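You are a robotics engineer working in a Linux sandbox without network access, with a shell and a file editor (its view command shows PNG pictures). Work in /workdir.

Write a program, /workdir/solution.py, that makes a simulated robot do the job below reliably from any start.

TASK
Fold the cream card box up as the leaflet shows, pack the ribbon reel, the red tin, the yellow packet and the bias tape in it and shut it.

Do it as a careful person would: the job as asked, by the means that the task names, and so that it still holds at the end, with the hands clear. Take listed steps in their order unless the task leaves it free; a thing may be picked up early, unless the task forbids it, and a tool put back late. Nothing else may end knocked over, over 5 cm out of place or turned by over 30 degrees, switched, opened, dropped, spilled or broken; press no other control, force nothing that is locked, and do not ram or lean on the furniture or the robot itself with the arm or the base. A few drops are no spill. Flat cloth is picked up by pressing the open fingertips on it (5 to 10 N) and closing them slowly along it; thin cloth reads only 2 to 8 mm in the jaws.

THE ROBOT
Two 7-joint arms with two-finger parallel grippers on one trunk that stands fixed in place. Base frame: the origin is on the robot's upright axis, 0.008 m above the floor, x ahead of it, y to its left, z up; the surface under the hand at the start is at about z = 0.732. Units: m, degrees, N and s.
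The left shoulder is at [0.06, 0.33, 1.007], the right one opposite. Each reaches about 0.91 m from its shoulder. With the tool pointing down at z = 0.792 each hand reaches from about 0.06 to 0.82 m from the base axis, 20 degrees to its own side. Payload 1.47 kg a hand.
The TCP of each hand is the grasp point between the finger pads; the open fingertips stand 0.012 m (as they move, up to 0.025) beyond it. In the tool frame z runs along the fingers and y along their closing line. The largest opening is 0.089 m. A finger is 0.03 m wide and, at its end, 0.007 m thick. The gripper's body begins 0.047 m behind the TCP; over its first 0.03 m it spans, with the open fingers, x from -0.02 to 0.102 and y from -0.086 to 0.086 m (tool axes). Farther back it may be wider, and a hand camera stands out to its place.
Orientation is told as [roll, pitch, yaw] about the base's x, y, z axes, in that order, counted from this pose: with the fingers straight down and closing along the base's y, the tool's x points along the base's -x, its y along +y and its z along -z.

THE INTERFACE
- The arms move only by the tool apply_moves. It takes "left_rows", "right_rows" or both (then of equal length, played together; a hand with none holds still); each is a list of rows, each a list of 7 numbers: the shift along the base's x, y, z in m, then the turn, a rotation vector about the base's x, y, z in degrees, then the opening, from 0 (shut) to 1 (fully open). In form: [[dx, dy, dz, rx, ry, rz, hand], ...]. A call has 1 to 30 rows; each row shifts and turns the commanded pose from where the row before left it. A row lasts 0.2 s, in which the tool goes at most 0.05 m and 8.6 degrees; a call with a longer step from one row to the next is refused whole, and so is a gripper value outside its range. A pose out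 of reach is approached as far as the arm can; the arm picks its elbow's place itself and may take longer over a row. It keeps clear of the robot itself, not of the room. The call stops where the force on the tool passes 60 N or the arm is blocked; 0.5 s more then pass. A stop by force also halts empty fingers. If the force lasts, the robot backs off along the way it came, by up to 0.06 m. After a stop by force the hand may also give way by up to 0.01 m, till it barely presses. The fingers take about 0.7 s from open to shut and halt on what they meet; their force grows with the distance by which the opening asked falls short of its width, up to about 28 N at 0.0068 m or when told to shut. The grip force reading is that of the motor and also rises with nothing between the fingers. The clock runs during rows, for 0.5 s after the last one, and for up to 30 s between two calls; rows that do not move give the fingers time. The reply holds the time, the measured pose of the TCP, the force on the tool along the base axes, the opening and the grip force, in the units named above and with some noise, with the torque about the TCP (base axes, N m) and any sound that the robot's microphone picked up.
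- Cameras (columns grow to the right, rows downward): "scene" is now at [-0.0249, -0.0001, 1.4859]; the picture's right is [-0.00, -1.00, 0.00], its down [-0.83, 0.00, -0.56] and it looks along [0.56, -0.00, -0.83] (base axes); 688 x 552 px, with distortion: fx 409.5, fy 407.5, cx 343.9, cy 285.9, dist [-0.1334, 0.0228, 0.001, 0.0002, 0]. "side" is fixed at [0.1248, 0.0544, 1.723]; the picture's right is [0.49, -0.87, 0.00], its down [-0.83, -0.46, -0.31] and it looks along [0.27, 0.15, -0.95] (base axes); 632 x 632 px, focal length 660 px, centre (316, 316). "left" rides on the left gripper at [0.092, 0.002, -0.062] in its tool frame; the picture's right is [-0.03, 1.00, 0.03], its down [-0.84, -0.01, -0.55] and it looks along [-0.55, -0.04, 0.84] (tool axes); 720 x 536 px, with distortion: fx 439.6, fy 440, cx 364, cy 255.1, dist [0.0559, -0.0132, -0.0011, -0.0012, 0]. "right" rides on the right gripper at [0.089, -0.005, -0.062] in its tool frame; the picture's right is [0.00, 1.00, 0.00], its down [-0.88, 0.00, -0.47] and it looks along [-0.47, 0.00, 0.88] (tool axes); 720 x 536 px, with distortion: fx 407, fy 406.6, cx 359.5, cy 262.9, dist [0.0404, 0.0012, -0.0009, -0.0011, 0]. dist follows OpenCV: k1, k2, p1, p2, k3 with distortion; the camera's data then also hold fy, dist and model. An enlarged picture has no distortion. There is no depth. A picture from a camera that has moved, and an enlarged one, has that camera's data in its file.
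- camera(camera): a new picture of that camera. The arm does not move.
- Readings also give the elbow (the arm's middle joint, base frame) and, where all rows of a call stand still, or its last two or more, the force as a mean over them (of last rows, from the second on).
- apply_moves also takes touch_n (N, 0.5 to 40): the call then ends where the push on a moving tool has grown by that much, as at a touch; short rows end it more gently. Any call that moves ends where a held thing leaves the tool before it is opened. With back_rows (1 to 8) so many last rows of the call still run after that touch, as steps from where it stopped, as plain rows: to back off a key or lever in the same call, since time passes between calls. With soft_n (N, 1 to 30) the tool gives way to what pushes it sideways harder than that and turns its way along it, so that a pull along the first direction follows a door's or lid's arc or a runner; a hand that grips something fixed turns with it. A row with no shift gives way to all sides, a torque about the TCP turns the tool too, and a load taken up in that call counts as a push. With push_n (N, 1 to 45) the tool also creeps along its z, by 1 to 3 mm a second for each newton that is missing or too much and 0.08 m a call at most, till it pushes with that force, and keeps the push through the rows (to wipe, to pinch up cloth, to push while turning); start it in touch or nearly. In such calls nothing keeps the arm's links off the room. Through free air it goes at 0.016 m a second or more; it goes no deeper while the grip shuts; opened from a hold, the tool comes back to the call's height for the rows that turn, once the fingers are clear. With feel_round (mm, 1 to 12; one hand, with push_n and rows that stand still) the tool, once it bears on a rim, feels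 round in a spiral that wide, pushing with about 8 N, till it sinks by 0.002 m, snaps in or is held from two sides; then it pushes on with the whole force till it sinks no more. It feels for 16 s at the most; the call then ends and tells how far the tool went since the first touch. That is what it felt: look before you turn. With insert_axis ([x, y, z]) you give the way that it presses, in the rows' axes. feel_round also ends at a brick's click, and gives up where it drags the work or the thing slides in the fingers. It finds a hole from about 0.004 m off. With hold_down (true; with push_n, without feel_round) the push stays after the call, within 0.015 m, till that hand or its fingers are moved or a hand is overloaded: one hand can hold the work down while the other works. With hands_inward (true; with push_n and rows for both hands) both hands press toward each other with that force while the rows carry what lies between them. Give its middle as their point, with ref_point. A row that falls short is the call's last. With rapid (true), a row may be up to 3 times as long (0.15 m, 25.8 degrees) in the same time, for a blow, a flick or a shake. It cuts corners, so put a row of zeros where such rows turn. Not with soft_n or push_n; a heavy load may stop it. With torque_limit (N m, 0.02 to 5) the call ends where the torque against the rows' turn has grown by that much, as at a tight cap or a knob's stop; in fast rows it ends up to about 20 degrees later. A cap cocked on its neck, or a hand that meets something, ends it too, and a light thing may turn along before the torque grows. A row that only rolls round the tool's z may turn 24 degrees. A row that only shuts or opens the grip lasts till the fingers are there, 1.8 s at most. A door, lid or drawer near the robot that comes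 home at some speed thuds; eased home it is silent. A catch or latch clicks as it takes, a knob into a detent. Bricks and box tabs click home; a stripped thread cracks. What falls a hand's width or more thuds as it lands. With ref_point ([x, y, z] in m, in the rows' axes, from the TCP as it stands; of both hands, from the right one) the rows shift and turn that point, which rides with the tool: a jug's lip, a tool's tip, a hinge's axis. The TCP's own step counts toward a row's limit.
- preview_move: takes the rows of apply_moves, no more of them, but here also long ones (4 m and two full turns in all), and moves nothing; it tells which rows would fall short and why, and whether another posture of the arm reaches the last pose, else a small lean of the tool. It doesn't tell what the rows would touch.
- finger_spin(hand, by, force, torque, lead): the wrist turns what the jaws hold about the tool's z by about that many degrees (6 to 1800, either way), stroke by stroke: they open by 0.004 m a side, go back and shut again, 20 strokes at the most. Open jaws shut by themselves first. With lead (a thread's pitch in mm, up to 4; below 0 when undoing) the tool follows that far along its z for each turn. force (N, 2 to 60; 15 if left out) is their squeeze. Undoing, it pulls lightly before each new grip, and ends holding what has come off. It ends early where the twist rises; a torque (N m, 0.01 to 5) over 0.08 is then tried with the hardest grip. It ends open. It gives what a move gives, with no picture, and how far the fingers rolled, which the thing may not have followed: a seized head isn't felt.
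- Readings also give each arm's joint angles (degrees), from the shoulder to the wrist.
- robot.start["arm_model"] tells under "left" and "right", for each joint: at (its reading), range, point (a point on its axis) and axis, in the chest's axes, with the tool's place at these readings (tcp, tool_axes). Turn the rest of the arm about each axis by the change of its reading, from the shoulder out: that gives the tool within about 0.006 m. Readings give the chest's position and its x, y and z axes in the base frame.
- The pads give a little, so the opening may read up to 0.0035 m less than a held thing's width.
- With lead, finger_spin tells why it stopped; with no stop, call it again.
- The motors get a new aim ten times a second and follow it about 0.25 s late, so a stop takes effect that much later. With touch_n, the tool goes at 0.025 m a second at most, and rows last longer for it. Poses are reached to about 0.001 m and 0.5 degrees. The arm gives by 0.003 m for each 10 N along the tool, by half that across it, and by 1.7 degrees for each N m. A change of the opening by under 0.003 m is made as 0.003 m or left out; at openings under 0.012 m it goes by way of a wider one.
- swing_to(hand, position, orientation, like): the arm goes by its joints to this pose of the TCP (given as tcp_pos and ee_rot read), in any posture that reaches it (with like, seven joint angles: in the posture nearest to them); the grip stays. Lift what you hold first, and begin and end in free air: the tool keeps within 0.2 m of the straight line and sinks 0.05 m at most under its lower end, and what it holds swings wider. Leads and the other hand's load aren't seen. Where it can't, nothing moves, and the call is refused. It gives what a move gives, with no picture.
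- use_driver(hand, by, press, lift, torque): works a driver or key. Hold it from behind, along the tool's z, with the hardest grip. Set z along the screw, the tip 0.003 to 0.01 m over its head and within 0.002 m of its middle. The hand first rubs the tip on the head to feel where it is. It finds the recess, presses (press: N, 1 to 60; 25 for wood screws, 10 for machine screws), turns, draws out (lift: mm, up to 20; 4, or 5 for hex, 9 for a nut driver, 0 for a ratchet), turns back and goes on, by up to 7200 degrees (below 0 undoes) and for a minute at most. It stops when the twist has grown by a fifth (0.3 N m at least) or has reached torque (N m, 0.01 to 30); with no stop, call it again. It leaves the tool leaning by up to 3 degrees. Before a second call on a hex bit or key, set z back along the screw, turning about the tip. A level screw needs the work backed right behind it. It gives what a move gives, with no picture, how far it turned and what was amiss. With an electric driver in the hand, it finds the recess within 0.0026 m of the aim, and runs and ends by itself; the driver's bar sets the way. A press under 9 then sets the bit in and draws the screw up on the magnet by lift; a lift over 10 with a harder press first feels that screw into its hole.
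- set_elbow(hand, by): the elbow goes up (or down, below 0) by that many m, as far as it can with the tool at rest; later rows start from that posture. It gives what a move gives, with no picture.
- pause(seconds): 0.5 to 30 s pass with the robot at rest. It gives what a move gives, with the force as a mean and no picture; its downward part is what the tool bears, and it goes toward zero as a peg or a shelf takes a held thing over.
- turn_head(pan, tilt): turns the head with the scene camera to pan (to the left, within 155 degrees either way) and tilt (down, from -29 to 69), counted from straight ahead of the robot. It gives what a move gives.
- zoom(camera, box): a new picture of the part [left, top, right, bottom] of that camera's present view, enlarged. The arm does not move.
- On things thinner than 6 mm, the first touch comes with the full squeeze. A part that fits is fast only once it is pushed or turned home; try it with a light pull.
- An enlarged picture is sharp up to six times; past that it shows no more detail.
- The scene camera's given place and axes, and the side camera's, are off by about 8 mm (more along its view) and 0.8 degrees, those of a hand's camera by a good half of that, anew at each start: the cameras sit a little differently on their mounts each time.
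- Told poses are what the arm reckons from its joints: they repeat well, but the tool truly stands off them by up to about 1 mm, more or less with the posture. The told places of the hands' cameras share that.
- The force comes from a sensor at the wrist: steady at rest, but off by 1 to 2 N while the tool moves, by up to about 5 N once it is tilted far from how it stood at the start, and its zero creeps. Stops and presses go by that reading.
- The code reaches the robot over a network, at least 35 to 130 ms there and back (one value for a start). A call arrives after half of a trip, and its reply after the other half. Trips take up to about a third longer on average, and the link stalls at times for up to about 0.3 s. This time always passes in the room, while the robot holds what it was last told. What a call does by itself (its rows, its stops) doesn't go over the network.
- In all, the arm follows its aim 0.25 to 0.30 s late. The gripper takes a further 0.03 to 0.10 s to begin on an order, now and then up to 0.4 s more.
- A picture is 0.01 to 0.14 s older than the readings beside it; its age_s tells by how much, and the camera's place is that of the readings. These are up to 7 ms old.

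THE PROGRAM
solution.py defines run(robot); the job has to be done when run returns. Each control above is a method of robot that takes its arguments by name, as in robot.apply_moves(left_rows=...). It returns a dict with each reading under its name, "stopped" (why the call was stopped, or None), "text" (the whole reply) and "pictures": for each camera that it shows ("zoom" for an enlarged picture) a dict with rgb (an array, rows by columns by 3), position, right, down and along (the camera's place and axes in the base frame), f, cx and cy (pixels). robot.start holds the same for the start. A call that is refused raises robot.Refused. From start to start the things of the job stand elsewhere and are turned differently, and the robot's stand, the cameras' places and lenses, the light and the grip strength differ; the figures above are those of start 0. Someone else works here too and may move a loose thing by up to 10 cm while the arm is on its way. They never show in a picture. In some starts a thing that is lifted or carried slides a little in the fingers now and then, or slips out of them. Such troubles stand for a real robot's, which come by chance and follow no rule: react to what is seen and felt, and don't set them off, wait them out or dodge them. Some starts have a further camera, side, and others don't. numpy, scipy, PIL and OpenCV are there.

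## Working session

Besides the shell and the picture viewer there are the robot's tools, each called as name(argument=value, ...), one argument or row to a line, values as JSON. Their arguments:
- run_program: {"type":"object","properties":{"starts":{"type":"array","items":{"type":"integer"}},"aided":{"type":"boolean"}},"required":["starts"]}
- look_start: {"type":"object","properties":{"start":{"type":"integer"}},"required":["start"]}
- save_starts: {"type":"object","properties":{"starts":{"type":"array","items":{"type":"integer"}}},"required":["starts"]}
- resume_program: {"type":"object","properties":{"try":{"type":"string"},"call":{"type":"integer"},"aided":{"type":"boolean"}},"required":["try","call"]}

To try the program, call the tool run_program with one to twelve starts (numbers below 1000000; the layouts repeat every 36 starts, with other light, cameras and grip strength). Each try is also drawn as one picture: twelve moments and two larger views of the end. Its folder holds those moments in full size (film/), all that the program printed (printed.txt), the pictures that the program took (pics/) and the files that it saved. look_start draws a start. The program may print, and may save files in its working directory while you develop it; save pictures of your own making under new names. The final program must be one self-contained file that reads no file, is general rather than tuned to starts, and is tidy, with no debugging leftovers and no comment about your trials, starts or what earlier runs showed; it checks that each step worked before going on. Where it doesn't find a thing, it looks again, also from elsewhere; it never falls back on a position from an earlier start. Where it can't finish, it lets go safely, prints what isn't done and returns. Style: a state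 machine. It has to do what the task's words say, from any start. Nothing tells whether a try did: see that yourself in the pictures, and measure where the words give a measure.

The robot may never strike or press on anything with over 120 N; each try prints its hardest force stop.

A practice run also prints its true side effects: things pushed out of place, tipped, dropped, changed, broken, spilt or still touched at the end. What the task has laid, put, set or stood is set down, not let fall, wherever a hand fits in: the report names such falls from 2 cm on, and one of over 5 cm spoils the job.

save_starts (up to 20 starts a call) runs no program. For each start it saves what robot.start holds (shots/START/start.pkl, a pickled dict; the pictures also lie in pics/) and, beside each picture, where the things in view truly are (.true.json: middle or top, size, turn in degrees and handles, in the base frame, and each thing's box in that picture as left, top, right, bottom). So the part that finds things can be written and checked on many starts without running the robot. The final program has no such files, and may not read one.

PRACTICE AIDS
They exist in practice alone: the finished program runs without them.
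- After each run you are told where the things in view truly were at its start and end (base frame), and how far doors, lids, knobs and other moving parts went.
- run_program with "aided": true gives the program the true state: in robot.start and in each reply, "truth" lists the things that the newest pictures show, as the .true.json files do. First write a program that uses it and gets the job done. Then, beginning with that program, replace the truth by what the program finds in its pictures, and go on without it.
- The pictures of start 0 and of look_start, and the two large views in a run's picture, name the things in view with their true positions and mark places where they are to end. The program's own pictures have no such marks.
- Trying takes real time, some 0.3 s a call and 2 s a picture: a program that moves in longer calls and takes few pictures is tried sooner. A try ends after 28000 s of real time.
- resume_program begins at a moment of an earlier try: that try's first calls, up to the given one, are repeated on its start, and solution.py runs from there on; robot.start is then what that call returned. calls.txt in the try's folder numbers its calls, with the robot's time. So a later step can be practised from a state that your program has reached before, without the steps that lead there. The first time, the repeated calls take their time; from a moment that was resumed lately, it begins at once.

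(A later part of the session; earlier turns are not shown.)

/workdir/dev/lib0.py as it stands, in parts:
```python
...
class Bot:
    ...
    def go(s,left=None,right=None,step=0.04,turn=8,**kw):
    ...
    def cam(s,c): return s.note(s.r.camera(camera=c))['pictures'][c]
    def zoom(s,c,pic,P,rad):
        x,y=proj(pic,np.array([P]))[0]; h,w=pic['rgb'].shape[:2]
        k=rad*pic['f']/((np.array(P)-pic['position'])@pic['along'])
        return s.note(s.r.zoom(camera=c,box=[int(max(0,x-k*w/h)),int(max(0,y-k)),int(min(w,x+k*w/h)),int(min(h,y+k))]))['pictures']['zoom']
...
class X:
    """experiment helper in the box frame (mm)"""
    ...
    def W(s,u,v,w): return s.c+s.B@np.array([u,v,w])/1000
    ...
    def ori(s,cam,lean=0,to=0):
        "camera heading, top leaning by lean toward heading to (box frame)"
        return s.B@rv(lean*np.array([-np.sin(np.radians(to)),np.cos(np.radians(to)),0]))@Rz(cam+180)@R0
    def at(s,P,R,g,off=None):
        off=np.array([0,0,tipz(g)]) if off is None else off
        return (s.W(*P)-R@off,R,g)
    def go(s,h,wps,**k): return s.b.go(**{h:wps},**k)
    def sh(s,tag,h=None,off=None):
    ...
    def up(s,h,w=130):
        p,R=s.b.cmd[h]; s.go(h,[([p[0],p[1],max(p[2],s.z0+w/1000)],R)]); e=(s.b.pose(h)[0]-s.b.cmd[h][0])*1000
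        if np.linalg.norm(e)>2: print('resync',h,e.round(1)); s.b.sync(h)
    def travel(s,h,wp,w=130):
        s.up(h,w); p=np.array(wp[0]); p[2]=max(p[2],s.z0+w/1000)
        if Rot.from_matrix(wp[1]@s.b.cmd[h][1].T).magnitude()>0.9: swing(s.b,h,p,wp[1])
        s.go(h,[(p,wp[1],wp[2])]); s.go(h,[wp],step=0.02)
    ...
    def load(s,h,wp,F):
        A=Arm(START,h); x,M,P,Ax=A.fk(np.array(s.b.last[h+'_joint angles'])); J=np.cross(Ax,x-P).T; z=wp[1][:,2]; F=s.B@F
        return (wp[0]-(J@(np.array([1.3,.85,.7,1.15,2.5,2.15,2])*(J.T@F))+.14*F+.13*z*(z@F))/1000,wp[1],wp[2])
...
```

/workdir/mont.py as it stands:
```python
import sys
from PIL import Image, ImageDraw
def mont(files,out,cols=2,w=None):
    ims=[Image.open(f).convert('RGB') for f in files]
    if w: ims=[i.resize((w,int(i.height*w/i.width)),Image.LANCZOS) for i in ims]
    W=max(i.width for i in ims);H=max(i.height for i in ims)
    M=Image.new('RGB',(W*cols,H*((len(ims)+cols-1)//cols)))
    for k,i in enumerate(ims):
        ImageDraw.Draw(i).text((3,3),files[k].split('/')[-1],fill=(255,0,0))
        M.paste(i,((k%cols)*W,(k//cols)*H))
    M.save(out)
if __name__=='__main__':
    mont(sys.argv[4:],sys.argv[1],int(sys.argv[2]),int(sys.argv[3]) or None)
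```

View /workdir/m.png

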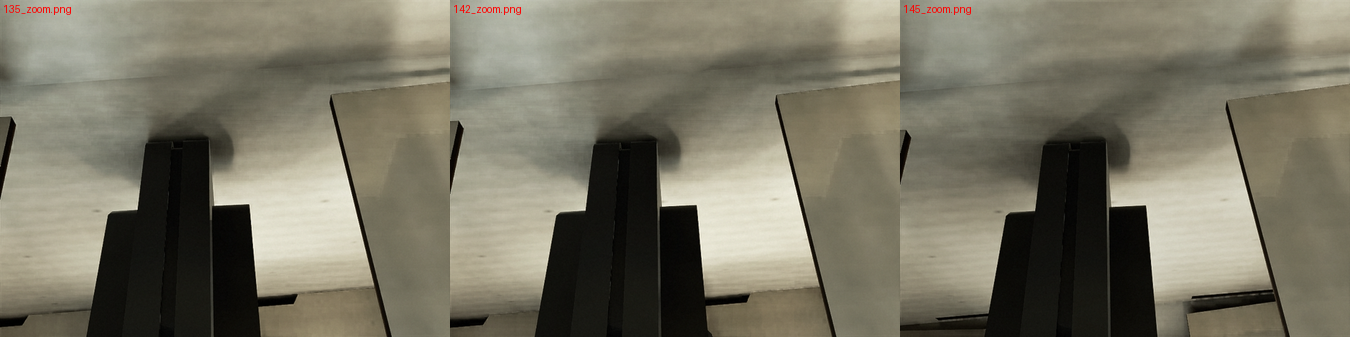

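```bash
cd /workdir && ls dev && ls | head -50
```

```text
c2.py
clear.py
e1.py
e10.py
e11.py
e12.py
e13.py
e14.py
e15.py
e2.py
e3.py
e4.py
e5.py
e6.py
e7.py
e8.py
e9.py
fing.py
fitk.py
front.py
geo.py
lib0.py
r2.py
rect.py
top.py
dev
last.sh
lastn.sh
m.png
m2.png
mont.py
pics
runs
shots
solution.py
start0
summ.py
```

```bash
cd /workdir && cat dev/lib0.py && echo ------- && cat dev/front.py && echo ------- && cat dev/e13.py && echo ------ && cat dev/e15.py && cat last.sh lastn.sh
```

```text
import numpy as np, cv2, pickle
from scipy.spatial.transform import Rotation as Rot
np.set_printoptions(precision=4,suppress=True,linewidth=200)
R0=np.diag([-1.,1,-1])
def rv(v): return Rot.from_rotvec(np.radians(v)).as_matrix()
def Rz(a): return rv([0,0,a])
def Rx(a): return rv([a,0,0])
def Ry(a): return rv([0,a,0])
def unit(v): v=np.array(v,float); return v/np.linalg.norm(v)
def frame(z,x):
    z=unit(z); x=np.array(x,float); x=unit(x-z*(x@z)); return np.c_[x,np.cross(z,x),z]
class Bot:
    def __init__(s,robot):
        s.r=robot; s.last=robot.start; s.cmd={}; s.T={}
        for h in('left','right'): s.sync(h); 
        s.g={h:min(1,s.last[h+'_width']/0.0889) for h in('left','right')}
        s.note(robot.start)
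    def note(s,r):
        s.last={**s.last,**r}
        for t in r.get('truth',[]) if isinstance(r.get('truth',[]),list) else r['truth']['things']: s.T[t['name'].replace('cream card box','box').replace('box ','')]=t
        return r
    def pose(s,h):
        return np.array(s.last[h+'_tcp_pos'],float),Rot.from_euler('xyz',s.last[h+'_ee_rot'],degrees=True).as_matrix()@R0
    def sync(s,h): s.cmd[h]=s.pose(h)
    def F(s,h): return np.array(s.last[h+'_force'])
    def rows(s,h,wps,step=0.04,turn=8):
        p,R=s.cmd[h]; g=s.g[h]; out=[]
        for w in wps:
            p2=p if w[0] is None else np.array(w[0],float); R2=R if len(w)<2 or w[1] is None else w[1]; g2=g if len(w)<3 or w[2] is None else w[2]
            d=p2-p; t=Rot.from_matrix(R2@R.T).as_rotvec(degrees=True)
            n=int(max(1,np.ceil(np.linalg.norm(d)/step-1e-6),np.ceil(np.linalg.norm(t)/turn-1e-6)))
            out+=[[*map(float,d/n),*map(float,t/n),float(g2)]]*n
            p,R,g=p2,R2,g2
        return out,(p,R),g
    def go(s,left=None,right=None,step=0.04,turn=8,**kw):
        P={h:s.rows(h,w,step,turn) for h,w in(('left',left),('right',right)) if w}
        n=max(len(v[0]) for v in P.values())
        for h,v in P.items(): v[0].extend([[0,0,0,0,0,0,v[2]]]*(n-len(v[0])))
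        for i in range(0,n,30):
            r=s.note(s.r.apply_moves(**{h+'_rows':v[0][i:i+30] for h,v in P.items()},**kw))
            if r['stopped']: break
        for h,v in P.items():
            s.cmd[h]=v[1]; s.g[h]=v[2]
            if r['stopped'] or 'out of reach' in r['text'] or 'push_n' in kw or 'soft_n' in kw: s.sync(h)
            elif np.linalg.norm(s.F(h))>5: open('stiff.txt','a').write(repr([h,r[h+'_joint angles'],r[h+'_force'],r[h+'_torque'],(s.pose(h)[0]-v[1][0]).tolist(),Rot.from_matrix(s.pose(h)[1]@v[1][1].T).as_rotvec().tolist()])+'\n')
        for l in r['text'].split('\n'):
            if l.split(':')[0] not in KNOWN and 'as much as was asked' not in l and not l.startswith(('left_','right_','left joints','right joints')): print('  TEXT',l[:150])
        return r
    def show(s,tag,h,*names):
        p,R=s.pose(h)
        print(tag,'t',s.last['time_s'],h,p,'err',(p-s.cmd[h][0])*1000,'F',s.F(h),'w',s.last[h+'_width'],{n:s.T[n].get('now',s.T[n].get('centre')) for n in names if n in s.T})
    def cam(s,c): return s.note(s.r.camera(camera=c))['pictures'][c]
    def zoom(s,c,pic,P,rad):
        x,y=proj(pic,np.array([P]))[0]; h,w=pic['rgb'].shape[:2]
        k=rad*pic['f']/((np.array(P)-pic['position'])@pic['along'])
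        return s.note(s.r.zoom(camera=c,box=[int(max(0,x-k*w/h)),int(max(0,y-k)),int(min(w,x+k*w/h)),int(min(h,y+k))]))['pictures']['zoom']
KNOWN={'stops so far','time_s','chest position','chest axes','head pan, tilt','truth'}
def proj(pic,P):
    Q=(np.asarray(P,float)-pic['position'])@np.array([pic['right'],pic['down'],pic['along']]).T
    x,y=Q[...,0]/Q[...,2],Q[...,1]/Q[...,2]
    if pic.get('dist') is not None:
        k1,k2,p1,p2,k3=pic['dist']; r=x*x+y*y; k=1+k1*r+k2*r*r+k3*r**3
        x,y=x*k+2*p1*x*y+p2*(r+2*x*x),y*k+p1*(r+2*y*y)+2*p2*x*y
    return np.stack([pic['f']*x+pic['cx'],pic.get('fy',pic['f'])*y+pic['cy']],-1)
def axrot(a,t):
    K=np.array([[0,-a[2],a[1]],[a[2],0,-a[0]],[-a[1],a[0],0]]); return np.eye(3)+np.sin(t)*K+(1-np.cos(t))*K@K
class Arm:
    def __init__(s,start,h):
        m=start['arm_model'][h]; C=np.array(start['chest axes']).T; o=np.array(start['chest position'])
        s.at=np.array(m['at']); s.rng=np.array(m['range']); s.pt=np.array(m['point'])@C.T+o
        s.ax=np.array([unit(a) for a in m['axis']])@C.T; s.tcp=C@m['tcp']+o; s.R=C@np.array(m['tool_axes']).T; s.h=h; s.sg=1 if h=='right' else -1
    def fk(s,q):
        R=np.eye(3); t=np.zeros(3); P=[];A=[]
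        for a,p,d in zip(s.ax,s.pt,np.radians(q-s.at)):
            P.append(R@p+t); A.append(R@a); M=axrot(a,d); t=t+R@(p-M@p); R=R@M
        return R@s.tcp+t,R@s.R,np.array(P),np.array(A)
    def ik(s,p,R,q,n=60,pull=0.1):
        q=np.array(q,float)
        for i in range(n):
            x,M,P,A=s.fk(q); e=np.r_[p-x,0.3*Rot.from_matrix(R@M.T).as_rotvec()]
            J=np.vstack([np.cross(A,x-P).T,0.3*A.T]); Ji=J.T@np.linalg.inv(J@J.T+1e-4*np.eye(6))
            z=np.zeros(7); z[2]=-q[2]; 
            d=np.degrees(Ji@e)+(pull*(z-Ji@J@z) if i<n-5 else 0)
            q=np.clip(q+d*min(1,20/max(1e-9,abs(d).max())),s.rng[:,0]+2,s.rng[:,1]-2)
        return q,np.linalg.norm(e)
    def best(s,p,R):
        d=p-0.25*R[:,2]-s.pt[0]; a=s.sg*np.degrees(np.arctan2(d[1],d[0]))
        S=[s.ik(p,R,[a,10,0,100,0,70,j]) for j in(-120,0,120)]
        return min(S,key=lambda v:v[1]*1e4+abs(v[0][2])+abs(v[0][4])+0.2*abs(v[0][6]))
def swing(b,h,p,R):
    q,e=Arm(b.r.start if 'arm_model' in b.r.start else START,h).best(p,R)
    r=b.note(b.r.swing_to(hand=h,position=list(map(float,p)),orientation=list(map(float,Rot.from_matrix(R@R0).as_euler('xyz',degrees=True))),like=list(map(float,q))))
    (e>1e-3 or r['stopped']) and print('swing',h,q.round(),round(e,4),r[h+'_joint angles'],r['stopped']); b.cmd[h]=(np.array(p),R)
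import sys
NAMES=['right side','left side','right front ear','left front ear','right back ear','left back ear','front wall','wall top','inner wall','back wall','lid','right lid wing','left lid wing','lid flap']
SHORT='Sr Sl EFr EFl EBr EBl F T I B L Wr Wl Fl'.split()
c,n=lambda a:np.cos(np.radians(a)),lambda a:np.sin(np.radians(a))
def tipz(g): return (np.sqrt(55**2-(35.465-44.45*(1-g))**2)-30.04)/1000
class X:
    """experiment helper in the box frame (mm)"""
    def __init__(s,robot,z0):
        sys.stdout=open('log.txt','w',buffering=1)
        s.b=Bot(robot); s.z0=z0; s.prev={}
        if 'box' not in s.b.T: s.b.cam('side')
        s.loc()
    def loc(s):
        T={t['name']:t for t in s.b.last['truth']}; t=s.b.T['box']; s.c=np.array(t['centre']); s.c[2]=s.z0; s.B=Rz(t['yaw'])
    def W(s,u,v,w): return s.c+s.B@np.array([u,v,w])/1000
    def inv(s,p): return s.B.T@(p-s.c)*1000
    def ori(s,cam,lean=0,to=0):
        "camera heading, top leaning by lean toward heading to (box frame)"
        return s.B@rv(lean*np.array([-np.sin(np.radians(to)),np.cos(np.radians(to)),0]))@Rz(cam+180)@R0
    def at(s,P,R,g,off=None):
        off=np.array([0,0,tipz(g)]) if off is None else off
        return (s.W(*P)-R@off,R,g)
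    def go(s,h,wps,**k): return s.b.go(**{h:wps},**k)
    def sh(s,tag,h=None,off=None):
        b=s.b; T={t['name'][15:]:t for t in b.last['truth']}; o=tag+' '
        if h:
            p,R=b.pose(h); off=np.array([0,0,tipz(b.g[h])]) if off is None else off
            o+='%s F%s '%(s.inv(p+R@off).round(1),(s.B.T@b.F(h)).round(1))
        for n,k in zip(NAMES,SHORT):
            if n in T and abs(T[n]['now']-s.prev.get(k,0))>0.6: o+='%s=%.0f '%(k,T[n]['now']); s.prev[k]=T[n]['now']
        t=b.T['box']; st='box %s %g %g'%(s.inv(np.array(t['centre'])).round(),t['yaw'],t['tilt'])
        if st!=s.prev.get('box'): o+=st; s.prev['box']=st
        print(' '.join(o.split()))
    def up(s,h,w=130):
        p,R=s.b.cmd[h]; s.go(h,[([p[0],p[1],max(p[2],s.z0+w/1000)],R)]); e=(s.b.pose(h)[0]-s.b.cmd[h][0])*1000
        if np.linalg.norm(e)>2: print('resync',h,e.round(1)); s.b.sync(h)
    def travel(s,h,wp,w=130):
        s.up(h,w); p=np.array(wp[0]); p[2]=max(p[2],s.z0+w/1000)
        if Rot.from_matrix(wp[1]@s.b.cmd[h][1].T).magnitude()>0.9: swing(s.b,h,p,wp[1])
        s.go(h,[(p,wp[1],wp[2])]); s.go(h,[wp],step=0.02)
    def hold(s,h,u,v,R,N=35,w=3):
        low=13*abs(R[2,0])+6.5*abs(R[2,1])
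        s.travel(h,s.at((u,v,w+low+5),R,0)); s.seat=s.at((u,v,w+low),R,0); s.go(h,[s.seat]); s.press(h,[0,0,N])
    def press(s,h,F):
        s.go(h,[s.load(h,s.seat,F),(None,),(None,)],step=0.005); s.sh('hold',h)
    def load(s,h,wp,F):
        A=Arm(START,h); x,M,P,Ax=A.fk(np.array(s.b.last[h+'_joint angles'])); J=np.cross(Ax,x-P).T; z=wp[1][:,2]; F=s.B@F
        return (wp[0]-(J@(np.array([1.3,.85,.7,1.15,2.5,2.15,2])*(J.T@F))+.14*F+.13*z*(z@F))/1000,wp[1],wp[2])
    def pry(s,h,hinge,out,L,cam,a1,Fr=15,pitch=15):
        d=np.array([c(out),n(out),0]); H=np.array([*hinge,0.]); Z=np.array([0,0,1.])
        R=s.ori(cam,3,out); off=np.array([0,0.0445*np.sign(R[:,1]@s.B@d),0.012]); b=s.b
        tip=lambda r,w,k=0: s.at(H+r*d+w*Z,R@Ry(-k*pitch),1,off)
        s.travel(h,tip(L+6,5))
        s.go(h,[s.load(h,tip(L+6,0),4*Z),s.load(h,tip(L+2,0),4*Z+d),s.load(h,tip(L-1,0),Fr*d+3*Z)]+[(None,)]*2,step=0.003); s.sh('in',h,off)
        p,M=b.pose(h); q=s.inv(p+M@off)-H; r=q@d
        for seg in np.array_split(np.arange(4,a1+1,4),1):
            s.go(h,[s.load(h,tip(r*c(a),q[2]+r*n(a)),Fr*(c(a)*d+n(a)*Z)+min(a/15,1)*210/L*(n(a)*d-c(a)*Z)) for a in seg]); s.sh('lifted',h,off)
        s.go(h,[tip((L+3)*c(a1*.8),(L+3)*n(a1*.8)),tip(L+6,L*n(a1*.4))]); s.sh('off',h,off)
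        return tip,off
    def lift(s,h,hinge,out,L,cam,top,Fo=6,drop=12,a1=48,**k):
        d=np.array([c(out),n(out),0]); Z=np.array([0,0,1.])
        tip,off=s.pry(h,hinge,out,L,cam,a1,**k)
        s.go(h,[tip(L+5,L*n(18)-drop)])
        s.go(h,[tip((L-6)*c(a),(L-6)*n(a)-drop+2) for a in (20,30,40)]); s.sh('40',h,off)
        s.go(h,[tip(L*c(a)-3,1.5+L*n(a)-drop,(a-40)/50) for a in range(50,91,10)]); s.sh('90',h,off)
        s.go(h,[tip((L-drop)*c(a),1.5+(L-drop)*n(a),1) for a in range(100,131,10)]+[s.load(h,tip((L-drop)*c(a),5+(L-drop)*n(a),1),f*(n(a)*d-c(a)*Z)) for a,f in zip(np.linspace(135,top,4),np.linspace(5,Fo,4))]+[(None,)]*2); s.b.note(s.b.r.pause(seconds=8)); s.sh('over',h,off)
        s.go(h,[tip((L-drop)*c(a),5+(L-drop)*n(a),1) for a in range(top,59,-10)]); s.sh('rest'); s.up(h,90)
    def ear(s,h,su,sv,R,wmin=12):
        def P(m,v,w,z=22): return s.at((su*(86.5-m),sv*(78.2+v),z),R,w/88.9)
        s.travel(h,P(-45,58,0,9),100)
        s.go(h,[P(44*n(a)-14,44*c(a)+16,0,9+8*n(a)) for a in range(0,79,13)],step=0.01); s.sh('ear90',h)
        s.go(h,[P(20,25,20),P(10,25,40),P(0,25,60),P(0,25,60),P(0,25,60),P(0,-30,60)],step=0.01); s.sh('ear150',h)
        s.go(h,[P(0,-30,w) for w in(45,30,20,wmin,wmin,wmin)]); s.sh('pinch %g %g'%(s.b.last[h+'_width'],s.b.last[h+'_grasp_force']),h)
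        s.go(h,[P(0,-30,w) for w in(30,45,60,60)]+[P(0,20,60),P(0,20,60,100)],step=0.02); s.sh('earback',h)
START={'arm_model': {'left': {'at': [73.5, -34.42, -54.3, 125.2, -27.97, 78.13, -149.19], 'range': [[-175.0, 175.0], [-116.0, 118.0], [-175.0, 175.0], [-3.0, 181.0], [-175.0, 175.0], [-95.0, 178.0], [-175.0, 175.0]], 'point': [[0.06, 0.33, 0.0], [0.06, 0.33, 0.0], [0.013, 0.4888, 0.2417], [0.061, 0.4767, 0.259], [0.3796, 0.329, 0.2554], [0.3796, 0.329, 0.2554], [0.4449, 0.2901, 0.1584]], 'axis': [[0.0, 0.0, -1.0], [0.9588, 0.284, 0.0], [0.1605, -0.5419, -0.825], [0.3693, 0.8081, -0.459], [-0.8405, 0.5012, 0.2061], [0.5121, 0.8589, -0.0001], [0.0003, -0.0001, 1.0]], 'slides': [False, False, False, False, False, False, False], 'tcp': [0.4448, 0.2901, 0.0086], 'tool_axes': [[-1.0, -0.0001, 0.0003], [-0.0001, 1.0, 0.0001], [-0.0003, 0.0001, -1.0]]}, 'right': {'at': [27.89, -5.28, 1.69, 115.91, 0.31, 69.46, -150.5], 'range': [[-175.0, 175.0], [-116.0, 118.0], [-175.0, 175.0], [-3.0, 181.0], [-175.0, 175.0], [-95.0, 178.0], [-175.0, 175.0]], 'point': [[0.06, -0.33, 0.0], [0.06, -0.33, 0.0], [0.0361, -0.3426, 0.2918], [0.0816, -0.3168, 0.2966], [0.3842, -0.1453, 0.2485], [0.3842, -0.1453, 0.2485], [0.4501, -0.1078, 0.1513]], 'axis': [[0.0, 0.0, 1.0], [-0.4677, 0.8839, 0.0], [-0.0814, -0.0431, 0.9958], [-0.4935, 0.8697, -0.0027], [0.8145, 0.461, -0.3523], [-0.4918, 0.8707, 0.0024], [-0.0025, 0.0013, -1.0]], 'slides': [False, False, False, False, False, False, False], 'tcp': [0.4498, -0.1076, 0.0015], 'tool_axes': [[-1.0, 0.0007, 0.0025], [0.0007, 1.0, 0.0013], [-0.0025, 0.0013, -1.0]]}}, 'chest axes': [[1.0, -0.0004, 0.0], [0.0004, 1.0, 0.0], [0.0, 0.0, 1.0]], 'chest position': [-0.0001, 0.0, 1.007]}
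-------
def front(x):
    b=x.b
    h='right'; R=x.ori(0,3,-90); off=np.array([0,.0445,.012]); L=110.7
    def look():
        pic=b.cam('scene'); b.zoom('scene',pic,x.W(0,-40,30),0.12)
    tip=lambda r,w: x.at((0,-81.5-r,w),R,1,off)
    b.cam('scene'); x.pry(h,(0,-138),-90,54.2,0,56,Fr=14)
    x.go(h,[tip(L+5,2)]); x.go(h,[tip((L-8)*c(a),(L-8)*n(a)-12) for a in range(10,31,5)]); x.sh('lift',h,off)
    x.go(h,[tip((L-8)*c(a),(L-8)*n(a)-12) for a in range(35,81,5)]); x.sh('lift',h,off)
    x.go(h,[tip((L+5)*c(a),(L+5)*n(a)) for a in (60,45,30)]); x.sh('off',h,off); x.up(h,120)
    R=x.ori(0); off=np.array([0,0,.0113]); C=lambda v,w:x.at((0,v,w),R,0,off)
    wall=lambda a:C(-81.5-97*c(a)-15*n(a),1.5+97*n(a)-15*c(a))
    x.travel(h,C(-210,40)); x.go(h,[wall(a) for a in range(40,91,10)],step=0.01); x.sh('wall',h,off); look()
    def roll(p):
        v,r=(-81.5,44) if p<=90 else (-74.8,37-(p-90)/10)
        return C(v+r*n(p)-15*c(p),54.7+r*c(p)+15*n(p))
    for p in range(30,181,30):
        x.go(h,[roll(q) for q in (p-20,p-10,p)]+[(None,)]); x.sh('roll%d'%p,h,off)
        if p in(90,180): look()
    x.go(h,[C(-63,27),(None,),(None,)]); x.sh('push',h,off)
    x.go(h,[C(-45,27),C(-45,130)],step=0.01); x.sh('away',h,off); look()
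-------
def run(robot):
    z0=[t for t in robot.start['truth'] if t['name']=='cream card box'][0]['foot_top_z'][0]
    x=X(robot,z0); b=x.b; h='left'
    R=x.ori(-90,25,-90); Z=np.array([0,0,1.])
    swing(b,'left',x.W(0,200,250),x.ori(90)); swing(b,'right',x.W(0,-200,200),R); b.cam('side')
    x.hold('right',0,-30,R,N=42)
    for su in (1,-1):
        x.press('right',[-6*su,0,42]); x.loc(); x.lift('left',(su*86.5,38),90-90*su,53.2,90,148,Fo=19)
    for su in (1,-1):
        x.loc(); x.ear('left',su,1,x.ori(90))
    x.up('right'); x.travel('right',x.at((0,-200,130),x.ori(-90),0))
    x.loc(); x.hold('left',0,45,x.ori(90,20,90),N=40); b.cam('side')
    for su in (1,-1):
        x.loc(); x.ear('right',su,-1,x.ori(-90))
    x.press('left',[0,5,40]); x.loc(); front(x)
------
def run(robot):
    x=X(robot,0.7325); b=x.b; h='right'; b.cam('side')
    R=x.ori(0); off=np.array([0,0,.0113]); C=lambda v,w:x.at((0,v,w),R,0,off)
    def look():
        pic=b.cam('left'); b.zoom('left',pic,x.W(0,-75,20),0.06)
    look()
    for f in (6,10,14,18):
        x.go(h,[x.load(h,C(-58,26),[0,f,0]),(None,),(None,)]); x.sh('push',h,off)
    look()
    x.go(h,[C(-45,27),C(-45,130)],step=0.01); x.sh('away',h,off); look()
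#!/bin/bash
# last.sh ncols width npics : show log of the last run and montage its last pictures
cd /workdir; date; D=$(ls -d runs/* | tail -1); echo $D $(wc -l < $D/calls.txt) calls; cat $D/log.txt
[ -n "$1" ] && python3 mont.py m.png $1 $2 $(ls $D/pics/*${4:-zoom}.png | tail -$3)
#!/bin/bash
cd /workdir; date; N=$(ls runs | tail -1 | cut -d_ -f1); for D in runs/${N}_*; do echo == $D $(wc -l < $D/calls.txt) calls; grep -E "${1:-.}" $D/log.txt; done
```

```bash
cd /workdir && ls runs | tail -5 && ls runs/030_start58 && cat runs/030_start58/log.txt && tail -12 runs/030_start58/calls.txt | cut -c1-200; cat runs/031*/log.txt; ls runs/001*/pics | head -40
```

```text
027_start58
028_start58
029_start58
030_start58
031_start58
calls.txt
film
film.png
log.txt
pics
printed.txt
solution.py
stiff.txt
hold [ 0.2 -29.5 8.2] F[-0.2 -1.9 39.7] box [0. 0. 1.] -7 0
hold [ 0.2 -29.5 8.3] F[-5.3 -1.4 39.9]
in [137.2 39.1 -0.2] F[11.1 1.5 3.1] box [-1. 1. 1.] -6 0
lifted [118.6 41.2 36.6] F[11.2 3.4 5.8] Sr=44 box [-3. 1. 1.] -5 0
off [144.7 38.3 17.7] F[0. 0. 0.1] Sr=18
40 [125.1 38. 22.4] F[ 5. -0.1 0.4] Sr=36
90 [83.9 36.8 43.6] F[ 2.8 -1.6 -1. ] Sr=89
over [48.7 36. 25.7] F[ 6.3 0.7 10.8] Sr=147 EFr=-30 EBr=-29
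rest Sr=87 EFr=-13 EBr=-13
hold [ -1.5 -29.4 8.5] F[ 3.6 -1.2 40.1]
in [-137.9 38.3 0.4] F[-10.8 3. -0.1] box [1. 0. 1.] -5 0
lifted [-119.9 38.6 38.4] F[-9.6 2.4 4.6] Sl=47 box [2. 0. 1.] -6 0
off [-145.9 37.2 18.7] F[-0.1 0.2 0.1] Sl=19
40 [-127.2 37.8 20.8] F[-7.9 1. 2.4] Sl=35
90 [-85.4 36.6 42.4] F[-3.6 -1.4 -0.5] Sl=90
over [-51.8 37.2 26. ] F[-5.6 -1.7 9.5] Sl=146 EFl=-28 EBl=-28
rest Sl=86 EFl=-13 EBl=-13
ear90 [ 58.1 102.6 18.4] F[ 0.1 0.5 -0.1] EBr=77 box [0. 0. 1.] -6 0
ear150 [86.4 48.2 22.8] F[-0.6 0.3 0.2] Sr=81 EBr=144
pinch 0.0112 2.2 [86.2 47.2 23.2] F[-1.5 -0.2 2.3] Sr=86 EBr=172
earback [ 86.7 97.5 100.6] F[-0.2 -0.1 0.1] Sr=83 EBr=92
ear90 [-57.2 103.3 17.8] F[-0. 1. 0.4] Sl=88 EBl=76
ear150 [-86.8 47.8 22.7] F[0.2 0.6 0.3] Sl=82 EBl=145
pinch 0.0124 1 [-86.8 47.9 23.2] F[-0.1 0.5 0.1] Sl=84 EBl=172
earback [-87. 98. 101.4] F[0.1 0.3 0.5] Sl=83 EBl=91
hold [ 0.2 44.7 7. ] F[-1. 0.5 36.2] box [1. 0. 1.] -6 0
ear90 [ 57.1 -103.5 17. ] F[-0.6 -1.3 -0.5] Sr=88 EFr=76 box [0. 0. 1.] -6 0
ear150 [ 87.3 -48.9 22.3] F[-0.9 -0.5 -0.1] Sr=81 EFr=146
pinch 0.0112 2.9 [ 86. -48.5 22.3] F[-2.6 -0.8 1.4] Sr=85 EFr=172
earback [ 87.1 -98.3 100.2] F[ 0.1 -0.4 -0.5] Sr=83 EFr=92
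ear90 [ -56.6 -103.2 16.5] F[ 0.3 -1.5 -0.6] Sl=88 EFl=77
ear150 [-86. -48.3 22. ] F[-0.4 -0.7 -0.2] Sl=81 EFl=144
pinch 0.0108 1 [-85.8 -48.5 21.4] F[ 0.4 -0.1 -0.9] Sl=87 EFl=172
earback [-85.9 -98.8 99.6] F[-0.6 -0.3 -0.8] Sl=84 EFl=91
hold [-0.5 44.5 7. ] F[ 0.1 3.3 35.5]
in [ -1.2 -192. -0.1] F[ 0.1 -10.9 0.7]
lifted [ -0.7 -168.9 44.6] F[ 1.2 -9. 5.7] T=28 I=27 box [-0. 1. 1.] -6 0
off [ -0.4 -198.1 21.5] F[ 0.2 -0.2 -0.6] T=9 I=9
lift [ 0.5 -172.1 39.9] F[ 1.3 -3.6 -0.2] F=9 T=21 I=19
lift [ 0.3 -99.9 91.2] F[-0.3 -2.4 1.6] F=58 T=24 I=22
off [ -0. -182.3 58.5] F[-0.4 -0.3 -0.6] F=24 T=10 I=9
wall [ -0.6 -96.9 98.7] F[-0.6 -1.4 0.4] F=77 T=16 I=14 box [0. 0. 1.] -6 0
roll30 [ 0.5 -73. 99.8] F[ 0.2 -1.6 -0.8] F=91
roll60 [ 0.8 -51.7 90.6] F[ 0.1 -3.7 1.3] EFr=109 EFl=110 F=92 T=34 I=24
roll90 [ 0.8 -37.9 72.8] F[ 0.2 -3. 3.4] EFl=111 T=60 I=26
roll120 [ 2.1 -35.9 64.5] F[-3.6 -7.8 21.6] Sr=86 Sl=86 EFr=108 EFl=109 F=91 T=52 I=48
roll150 [ 2.1 -38.6 59.1] F[-4.2 -5. 28.9] Sl=87 EFr=104 EFl=105 T=36 I=74
roll180 [ -1.2 -55. 29.4] F[-1.2 3.9 1.2] Sr=89 Sl=89 EFr=90 EFl=90 F=89 T=77 I=92
push [ -1.1 -57.2 29.5] F[-0.5 6.3 0.6] T=76 I=94 box [ 0. -2. 1.] -6 0
away [ -0.3 -45.8 129.8] F[ 0.5 -0.1 -1. ] Sr=88 Sl=87 EFr=88 EFl=88 F=51 T=40 I=50
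97 198.9 s apply_moves
98 199.0 s camera
99 199.0 s zoom
100 200.4 s apply_moves
101 201.9 s apply_moves
102 203.3 s apply_moves
103 203.3 s camera
104 203.4 s zoom
105 204.6 s apply_moves
106 207.8 s apply_moves
107 207.9 s camera
108 208.0 s zoom
push [ -0.1 -57.1 29.9] F[-2. 10.2 6. ] Sr=89 Sl=89 EFr=90 EFl=90 EBr=91 EBl=91 F=89 T=75 I=95 box [ 0. -2. 1.] -6 0
push [ 0.6 -58.6 29.6] F[-2.3 11.4 6.9] T=74 I=96 box [ 0. -3. 1.] -6 0
push [ 0.9 -59.8 29.5] F[-2.5 12.6 7.9] T=73 I=99 box [ 0. -3. 1.] -5 0
push [ 1.2 -61.7 28.8] F[-1.8 13.3 8.9] T=70 I=104 box [ 0. -4. 1.] -5 0
away [ 1.5 -51. 128.1] F[-0.3 0.1 -0.6] Sr=88 Sl=87 EFr=88 EFl=88 F=51 T=42 I=59 box [ 0. -3. 1.] -5 0ls: cannot access 'runs/001*/pics': No such file or directory
```

View /workdir/start0/pics/000_scene.png

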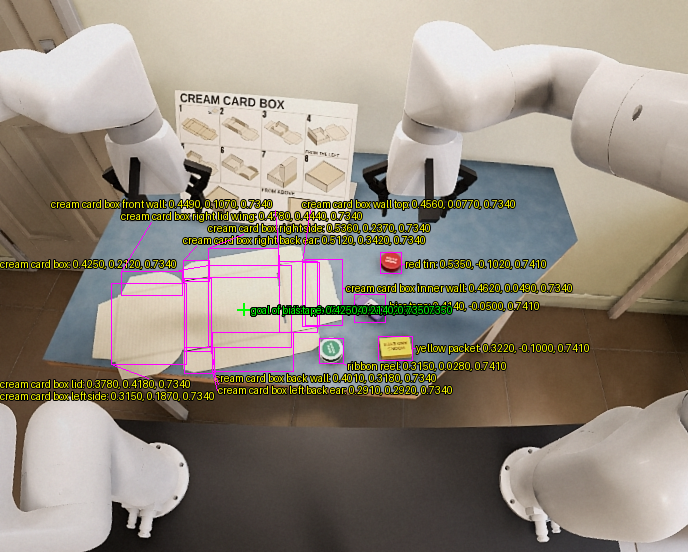

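```bash
cd /workdir && cat > dev/e16.py <<'E'
def run(robot):
    x=X(robot,0.7325); b=x.b; h='right'; b.cam('side')
    R=x.ori(0); off=np.array([0,0,.0113]); C=lambda v,w:x.at((0,v,w),R,0,off)
    def look():
        pic=b.cam('scene'); b.zoom('scene',pic,x.W(0,-40,30),0.12)
    x.go(h,[C(-52,27),C(-52,19)],step=0.005); x.sh('low',h,off)
    for f in (6,10,14,18,22,26,30):
        r=x.go(h,[x.load(h,C(-58,19),[0,f,0]),(None,),(None,)]); x.sh('push',h,off)
        if 'click' in r['text']: break
    look()
    x.go(h,[C(-45,22),C(-45,130)],step=0.01); x.sh('away',h,off)
    x.up('left'); x.travel(h,C(-200,200)); look(); x.sh('end')
E
cat dev/lib0.py dev/e16.py > solution.py
```

```text
(no output)
```

resume_program(
  try="030_start58",
  call=105,
  aided=true,
)

```text
start 58: the program ran to its end; ended at 223 s after 18 calls; force stops 0; side effects: none; picture: runs/032_start58/film.png
truly, at the start (base frame, m): cream card box middle [0.445, 0.124, 0.734], turned -7.0 degrees; ribbon reel middle [0.332, -0.173, 0.742], turned -69.0 degrees; cream card box inside top [0.445, 0.126, 0.736], turned -7.0 degrees; red tin middle [0.593, -0.119, 0.741], turned 35.0 degrees; yellow packet middle [0.392, -0.145, 0.741], turned -53.0 degrees; bias tape middle [0.491, -0.148, 0.741], turned -74.0 degrees; cream card box back wall middle [0.457, 0.231, 0.734], turned to -0.0 degrees (shut 90.0, open 0.0); cream card box left side middle [0.332, 0.137, 0.734], turned to -0.0 degrees (shut 90.0, open 0.0); cream card box right side middle [0.557, 0.111, 0.734], turned to -0.0 degrees (shut 90.0, open 0.0); cream card box front wall middle [0.432, 0.016, 0.734], turned to -0.0 degrees (shut 90.0, open 0.0); cream card box left back ear middle [0.345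, 0.244, 0.734], turned to 0.0 degrees (shut 90.0, open 0.0); cream card box right back ear middle [0.569, 0.218, 0.734], turned to 0.0 degrees (shut 90.0, open 0.0); cream card box wall top middle [0.429, -0.013, 0.734], turned to -0.0 degrees (shut 90.0, open 0.0); cream card box left front ear middle [0.32, 0.03, 0.734], turned to -0.0 degrees (shut 90.0, open 0.0); cream card box right front ear middle [0.545, 0.004, 0.734], turned to -0.0 degrees (shut 90.0, open 0.0); cream card box inner wall middle [0.426, -0.043, 0.734], turned to -0.0 degrees (shut 90.0, open 0.0)
truly, at the end (base frame, m): cream card box middle [0.42, 0.118, 0.734], turned -5.0 degrees; ribbon reel middle [0.332, -0.173, 0.742], turned -69.0 degrees; cream card box inside top [0.42, 0.12, 0.736], turned -5.0 degrees; red tin middle [0.593, -0.119, 0.741], turned 35.0 degrees; yellow packet middle [0.392, -0.145, 0.741], turned -53.0 degrees; bias tape middle [0.491, -0.148, 0.741], turned -74.0 degrees; cream card box left back ear middle [0.369, 0.201, 0.762], turned to 91.2 degrees (shut 90.0, open 0.0); cream card box right back ear middle [0.485, 0.19, 0.762], turned to 91.4 degrees (shut 90.0, open 0.0); cream card box back wall middle [0.43, 0.226, 0.734], turned to -0.0 degrees (shut 90.0, open 0.0); cream card box left side middle [0.333, 0.126, 0.761], turned to 87.0 degrees (shut 90.0, open 0.0); cream card box right side middle [0.507, 0.111, 0.761], turned to 87.6 degrees (shut 90.0, open 0.0); cream card box inner wall middle [0.412, 0.027, 0.795], turned to 56.6 degrees (shut 90.0, open 0.0); cream card box left front ear middle [0.355, 0.044, 0.762], turned to 87.7 degrees (shut 90.0, open 0.0); cream card box right front ear middle [0.471, 0.034, 0.762], turned to 87.9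 degrees (shut 90.0, open 0.0); cream card box front wall middle [0.412, 0.02, 0.755], turned to 50.7 degrees (shut 90.0, open 0.0); cream card box wall top middle [0.41, 0.004, 0.779], turned to 42.4 degrees (shut 90.0, open 0.0)
truly, parts that move: cream card box back wall turns from 90 (shut) to 0 (open) degrees: -0 at the start, -0 to 0.2 on the way, -0 at the end; cream card box left side turns from 90 (shut) to 0 (open) degrees: -0 at the start, -0 to 88.6 on the way, 87 at the end; cream card box right side turns from 90 (shut) to 0 (open) degrees: -0 at the start, -0 to 88.6 on the way, 87.6 at the end; cream card box front wall turns from 90 (shut) to 0 (open) degrees: -0 at the start, -0 to 89.1 on the way, 50.7 at the end; cream card box left back ear turns from 90 (shut) to 0 (open) degrees: 0 at the start, 0 to 91.2 on the way, 91.2 at the end; cream card box right back ear turns from 90 (shut) to 0 (open) degrees: 0 at the start, 0 to 91.4 on the way, 91.4 at the end; cream card box wall top turns from 90 (shut) to 0 (open) degrees: -0 at the start, -0 to 75.9 on the way, 42.4 at the end; cream card box left front ear turns from 90 (shut) to 0 (open) degrees: -0 at the start, -0 to 89.5 on the way, 87.7 at the end
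```

```bash
cd /workdir && ./last.sh 2 700 2
```

```text
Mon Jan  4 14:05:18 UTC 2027
runs/032_start58 123 calls
low [ 0.7 -53.7 20.6] F[-0.1 2.7 3.5] Sr=89 Sl=89 EFr=90 EBr=91 EBl=91 F=89 T=75 I=95 box [0. 0. 1.] -6 0
push [ -0.2 -56.9 21.3] F[-1. 11.4 4.2] I=96 box [-1. -2. 1.] -6 0
push [ 0.2 -57.7 21.3] F[-1.9 12.9 5.4] box [-1. -3. 1.] -6 0
push [ 0.1 -59.1 21.6] F[-1.1 15. 5.8] T=75 box [-0. -5. 1.] -6 0
push [ 0.5 -60.4 21.5] F[-1.3 17.5 6.7] box [-0. -6. 1.] -6 0
push [ 0.5 -61.5 21.4] F[-2.5 19.6 8.2] box [-1. -7. 1.] -6 0
push [ 0.7 -62.5 21.3] F[-2.5 21.1 8.6] box [-1. -8. 1.] -6 0
push [ 1. -63.5 21.4] F[-2.9 23.2 11.1] box [-1. -9. 1.] -6 0
away [ 1.6 -52. 126.7] F[-0.2 -0.2 -0.6] Sr=88 Sl=87 EFr=88 EFl=88 F=51 T=42 I=57 box [-0. -5. 1.] -6 0
resync left [-11.1   0.2 -17.6]
resync right [ 1.3 -6.5 -3.7]
end box [-10. -0. 1.] -5 0
```

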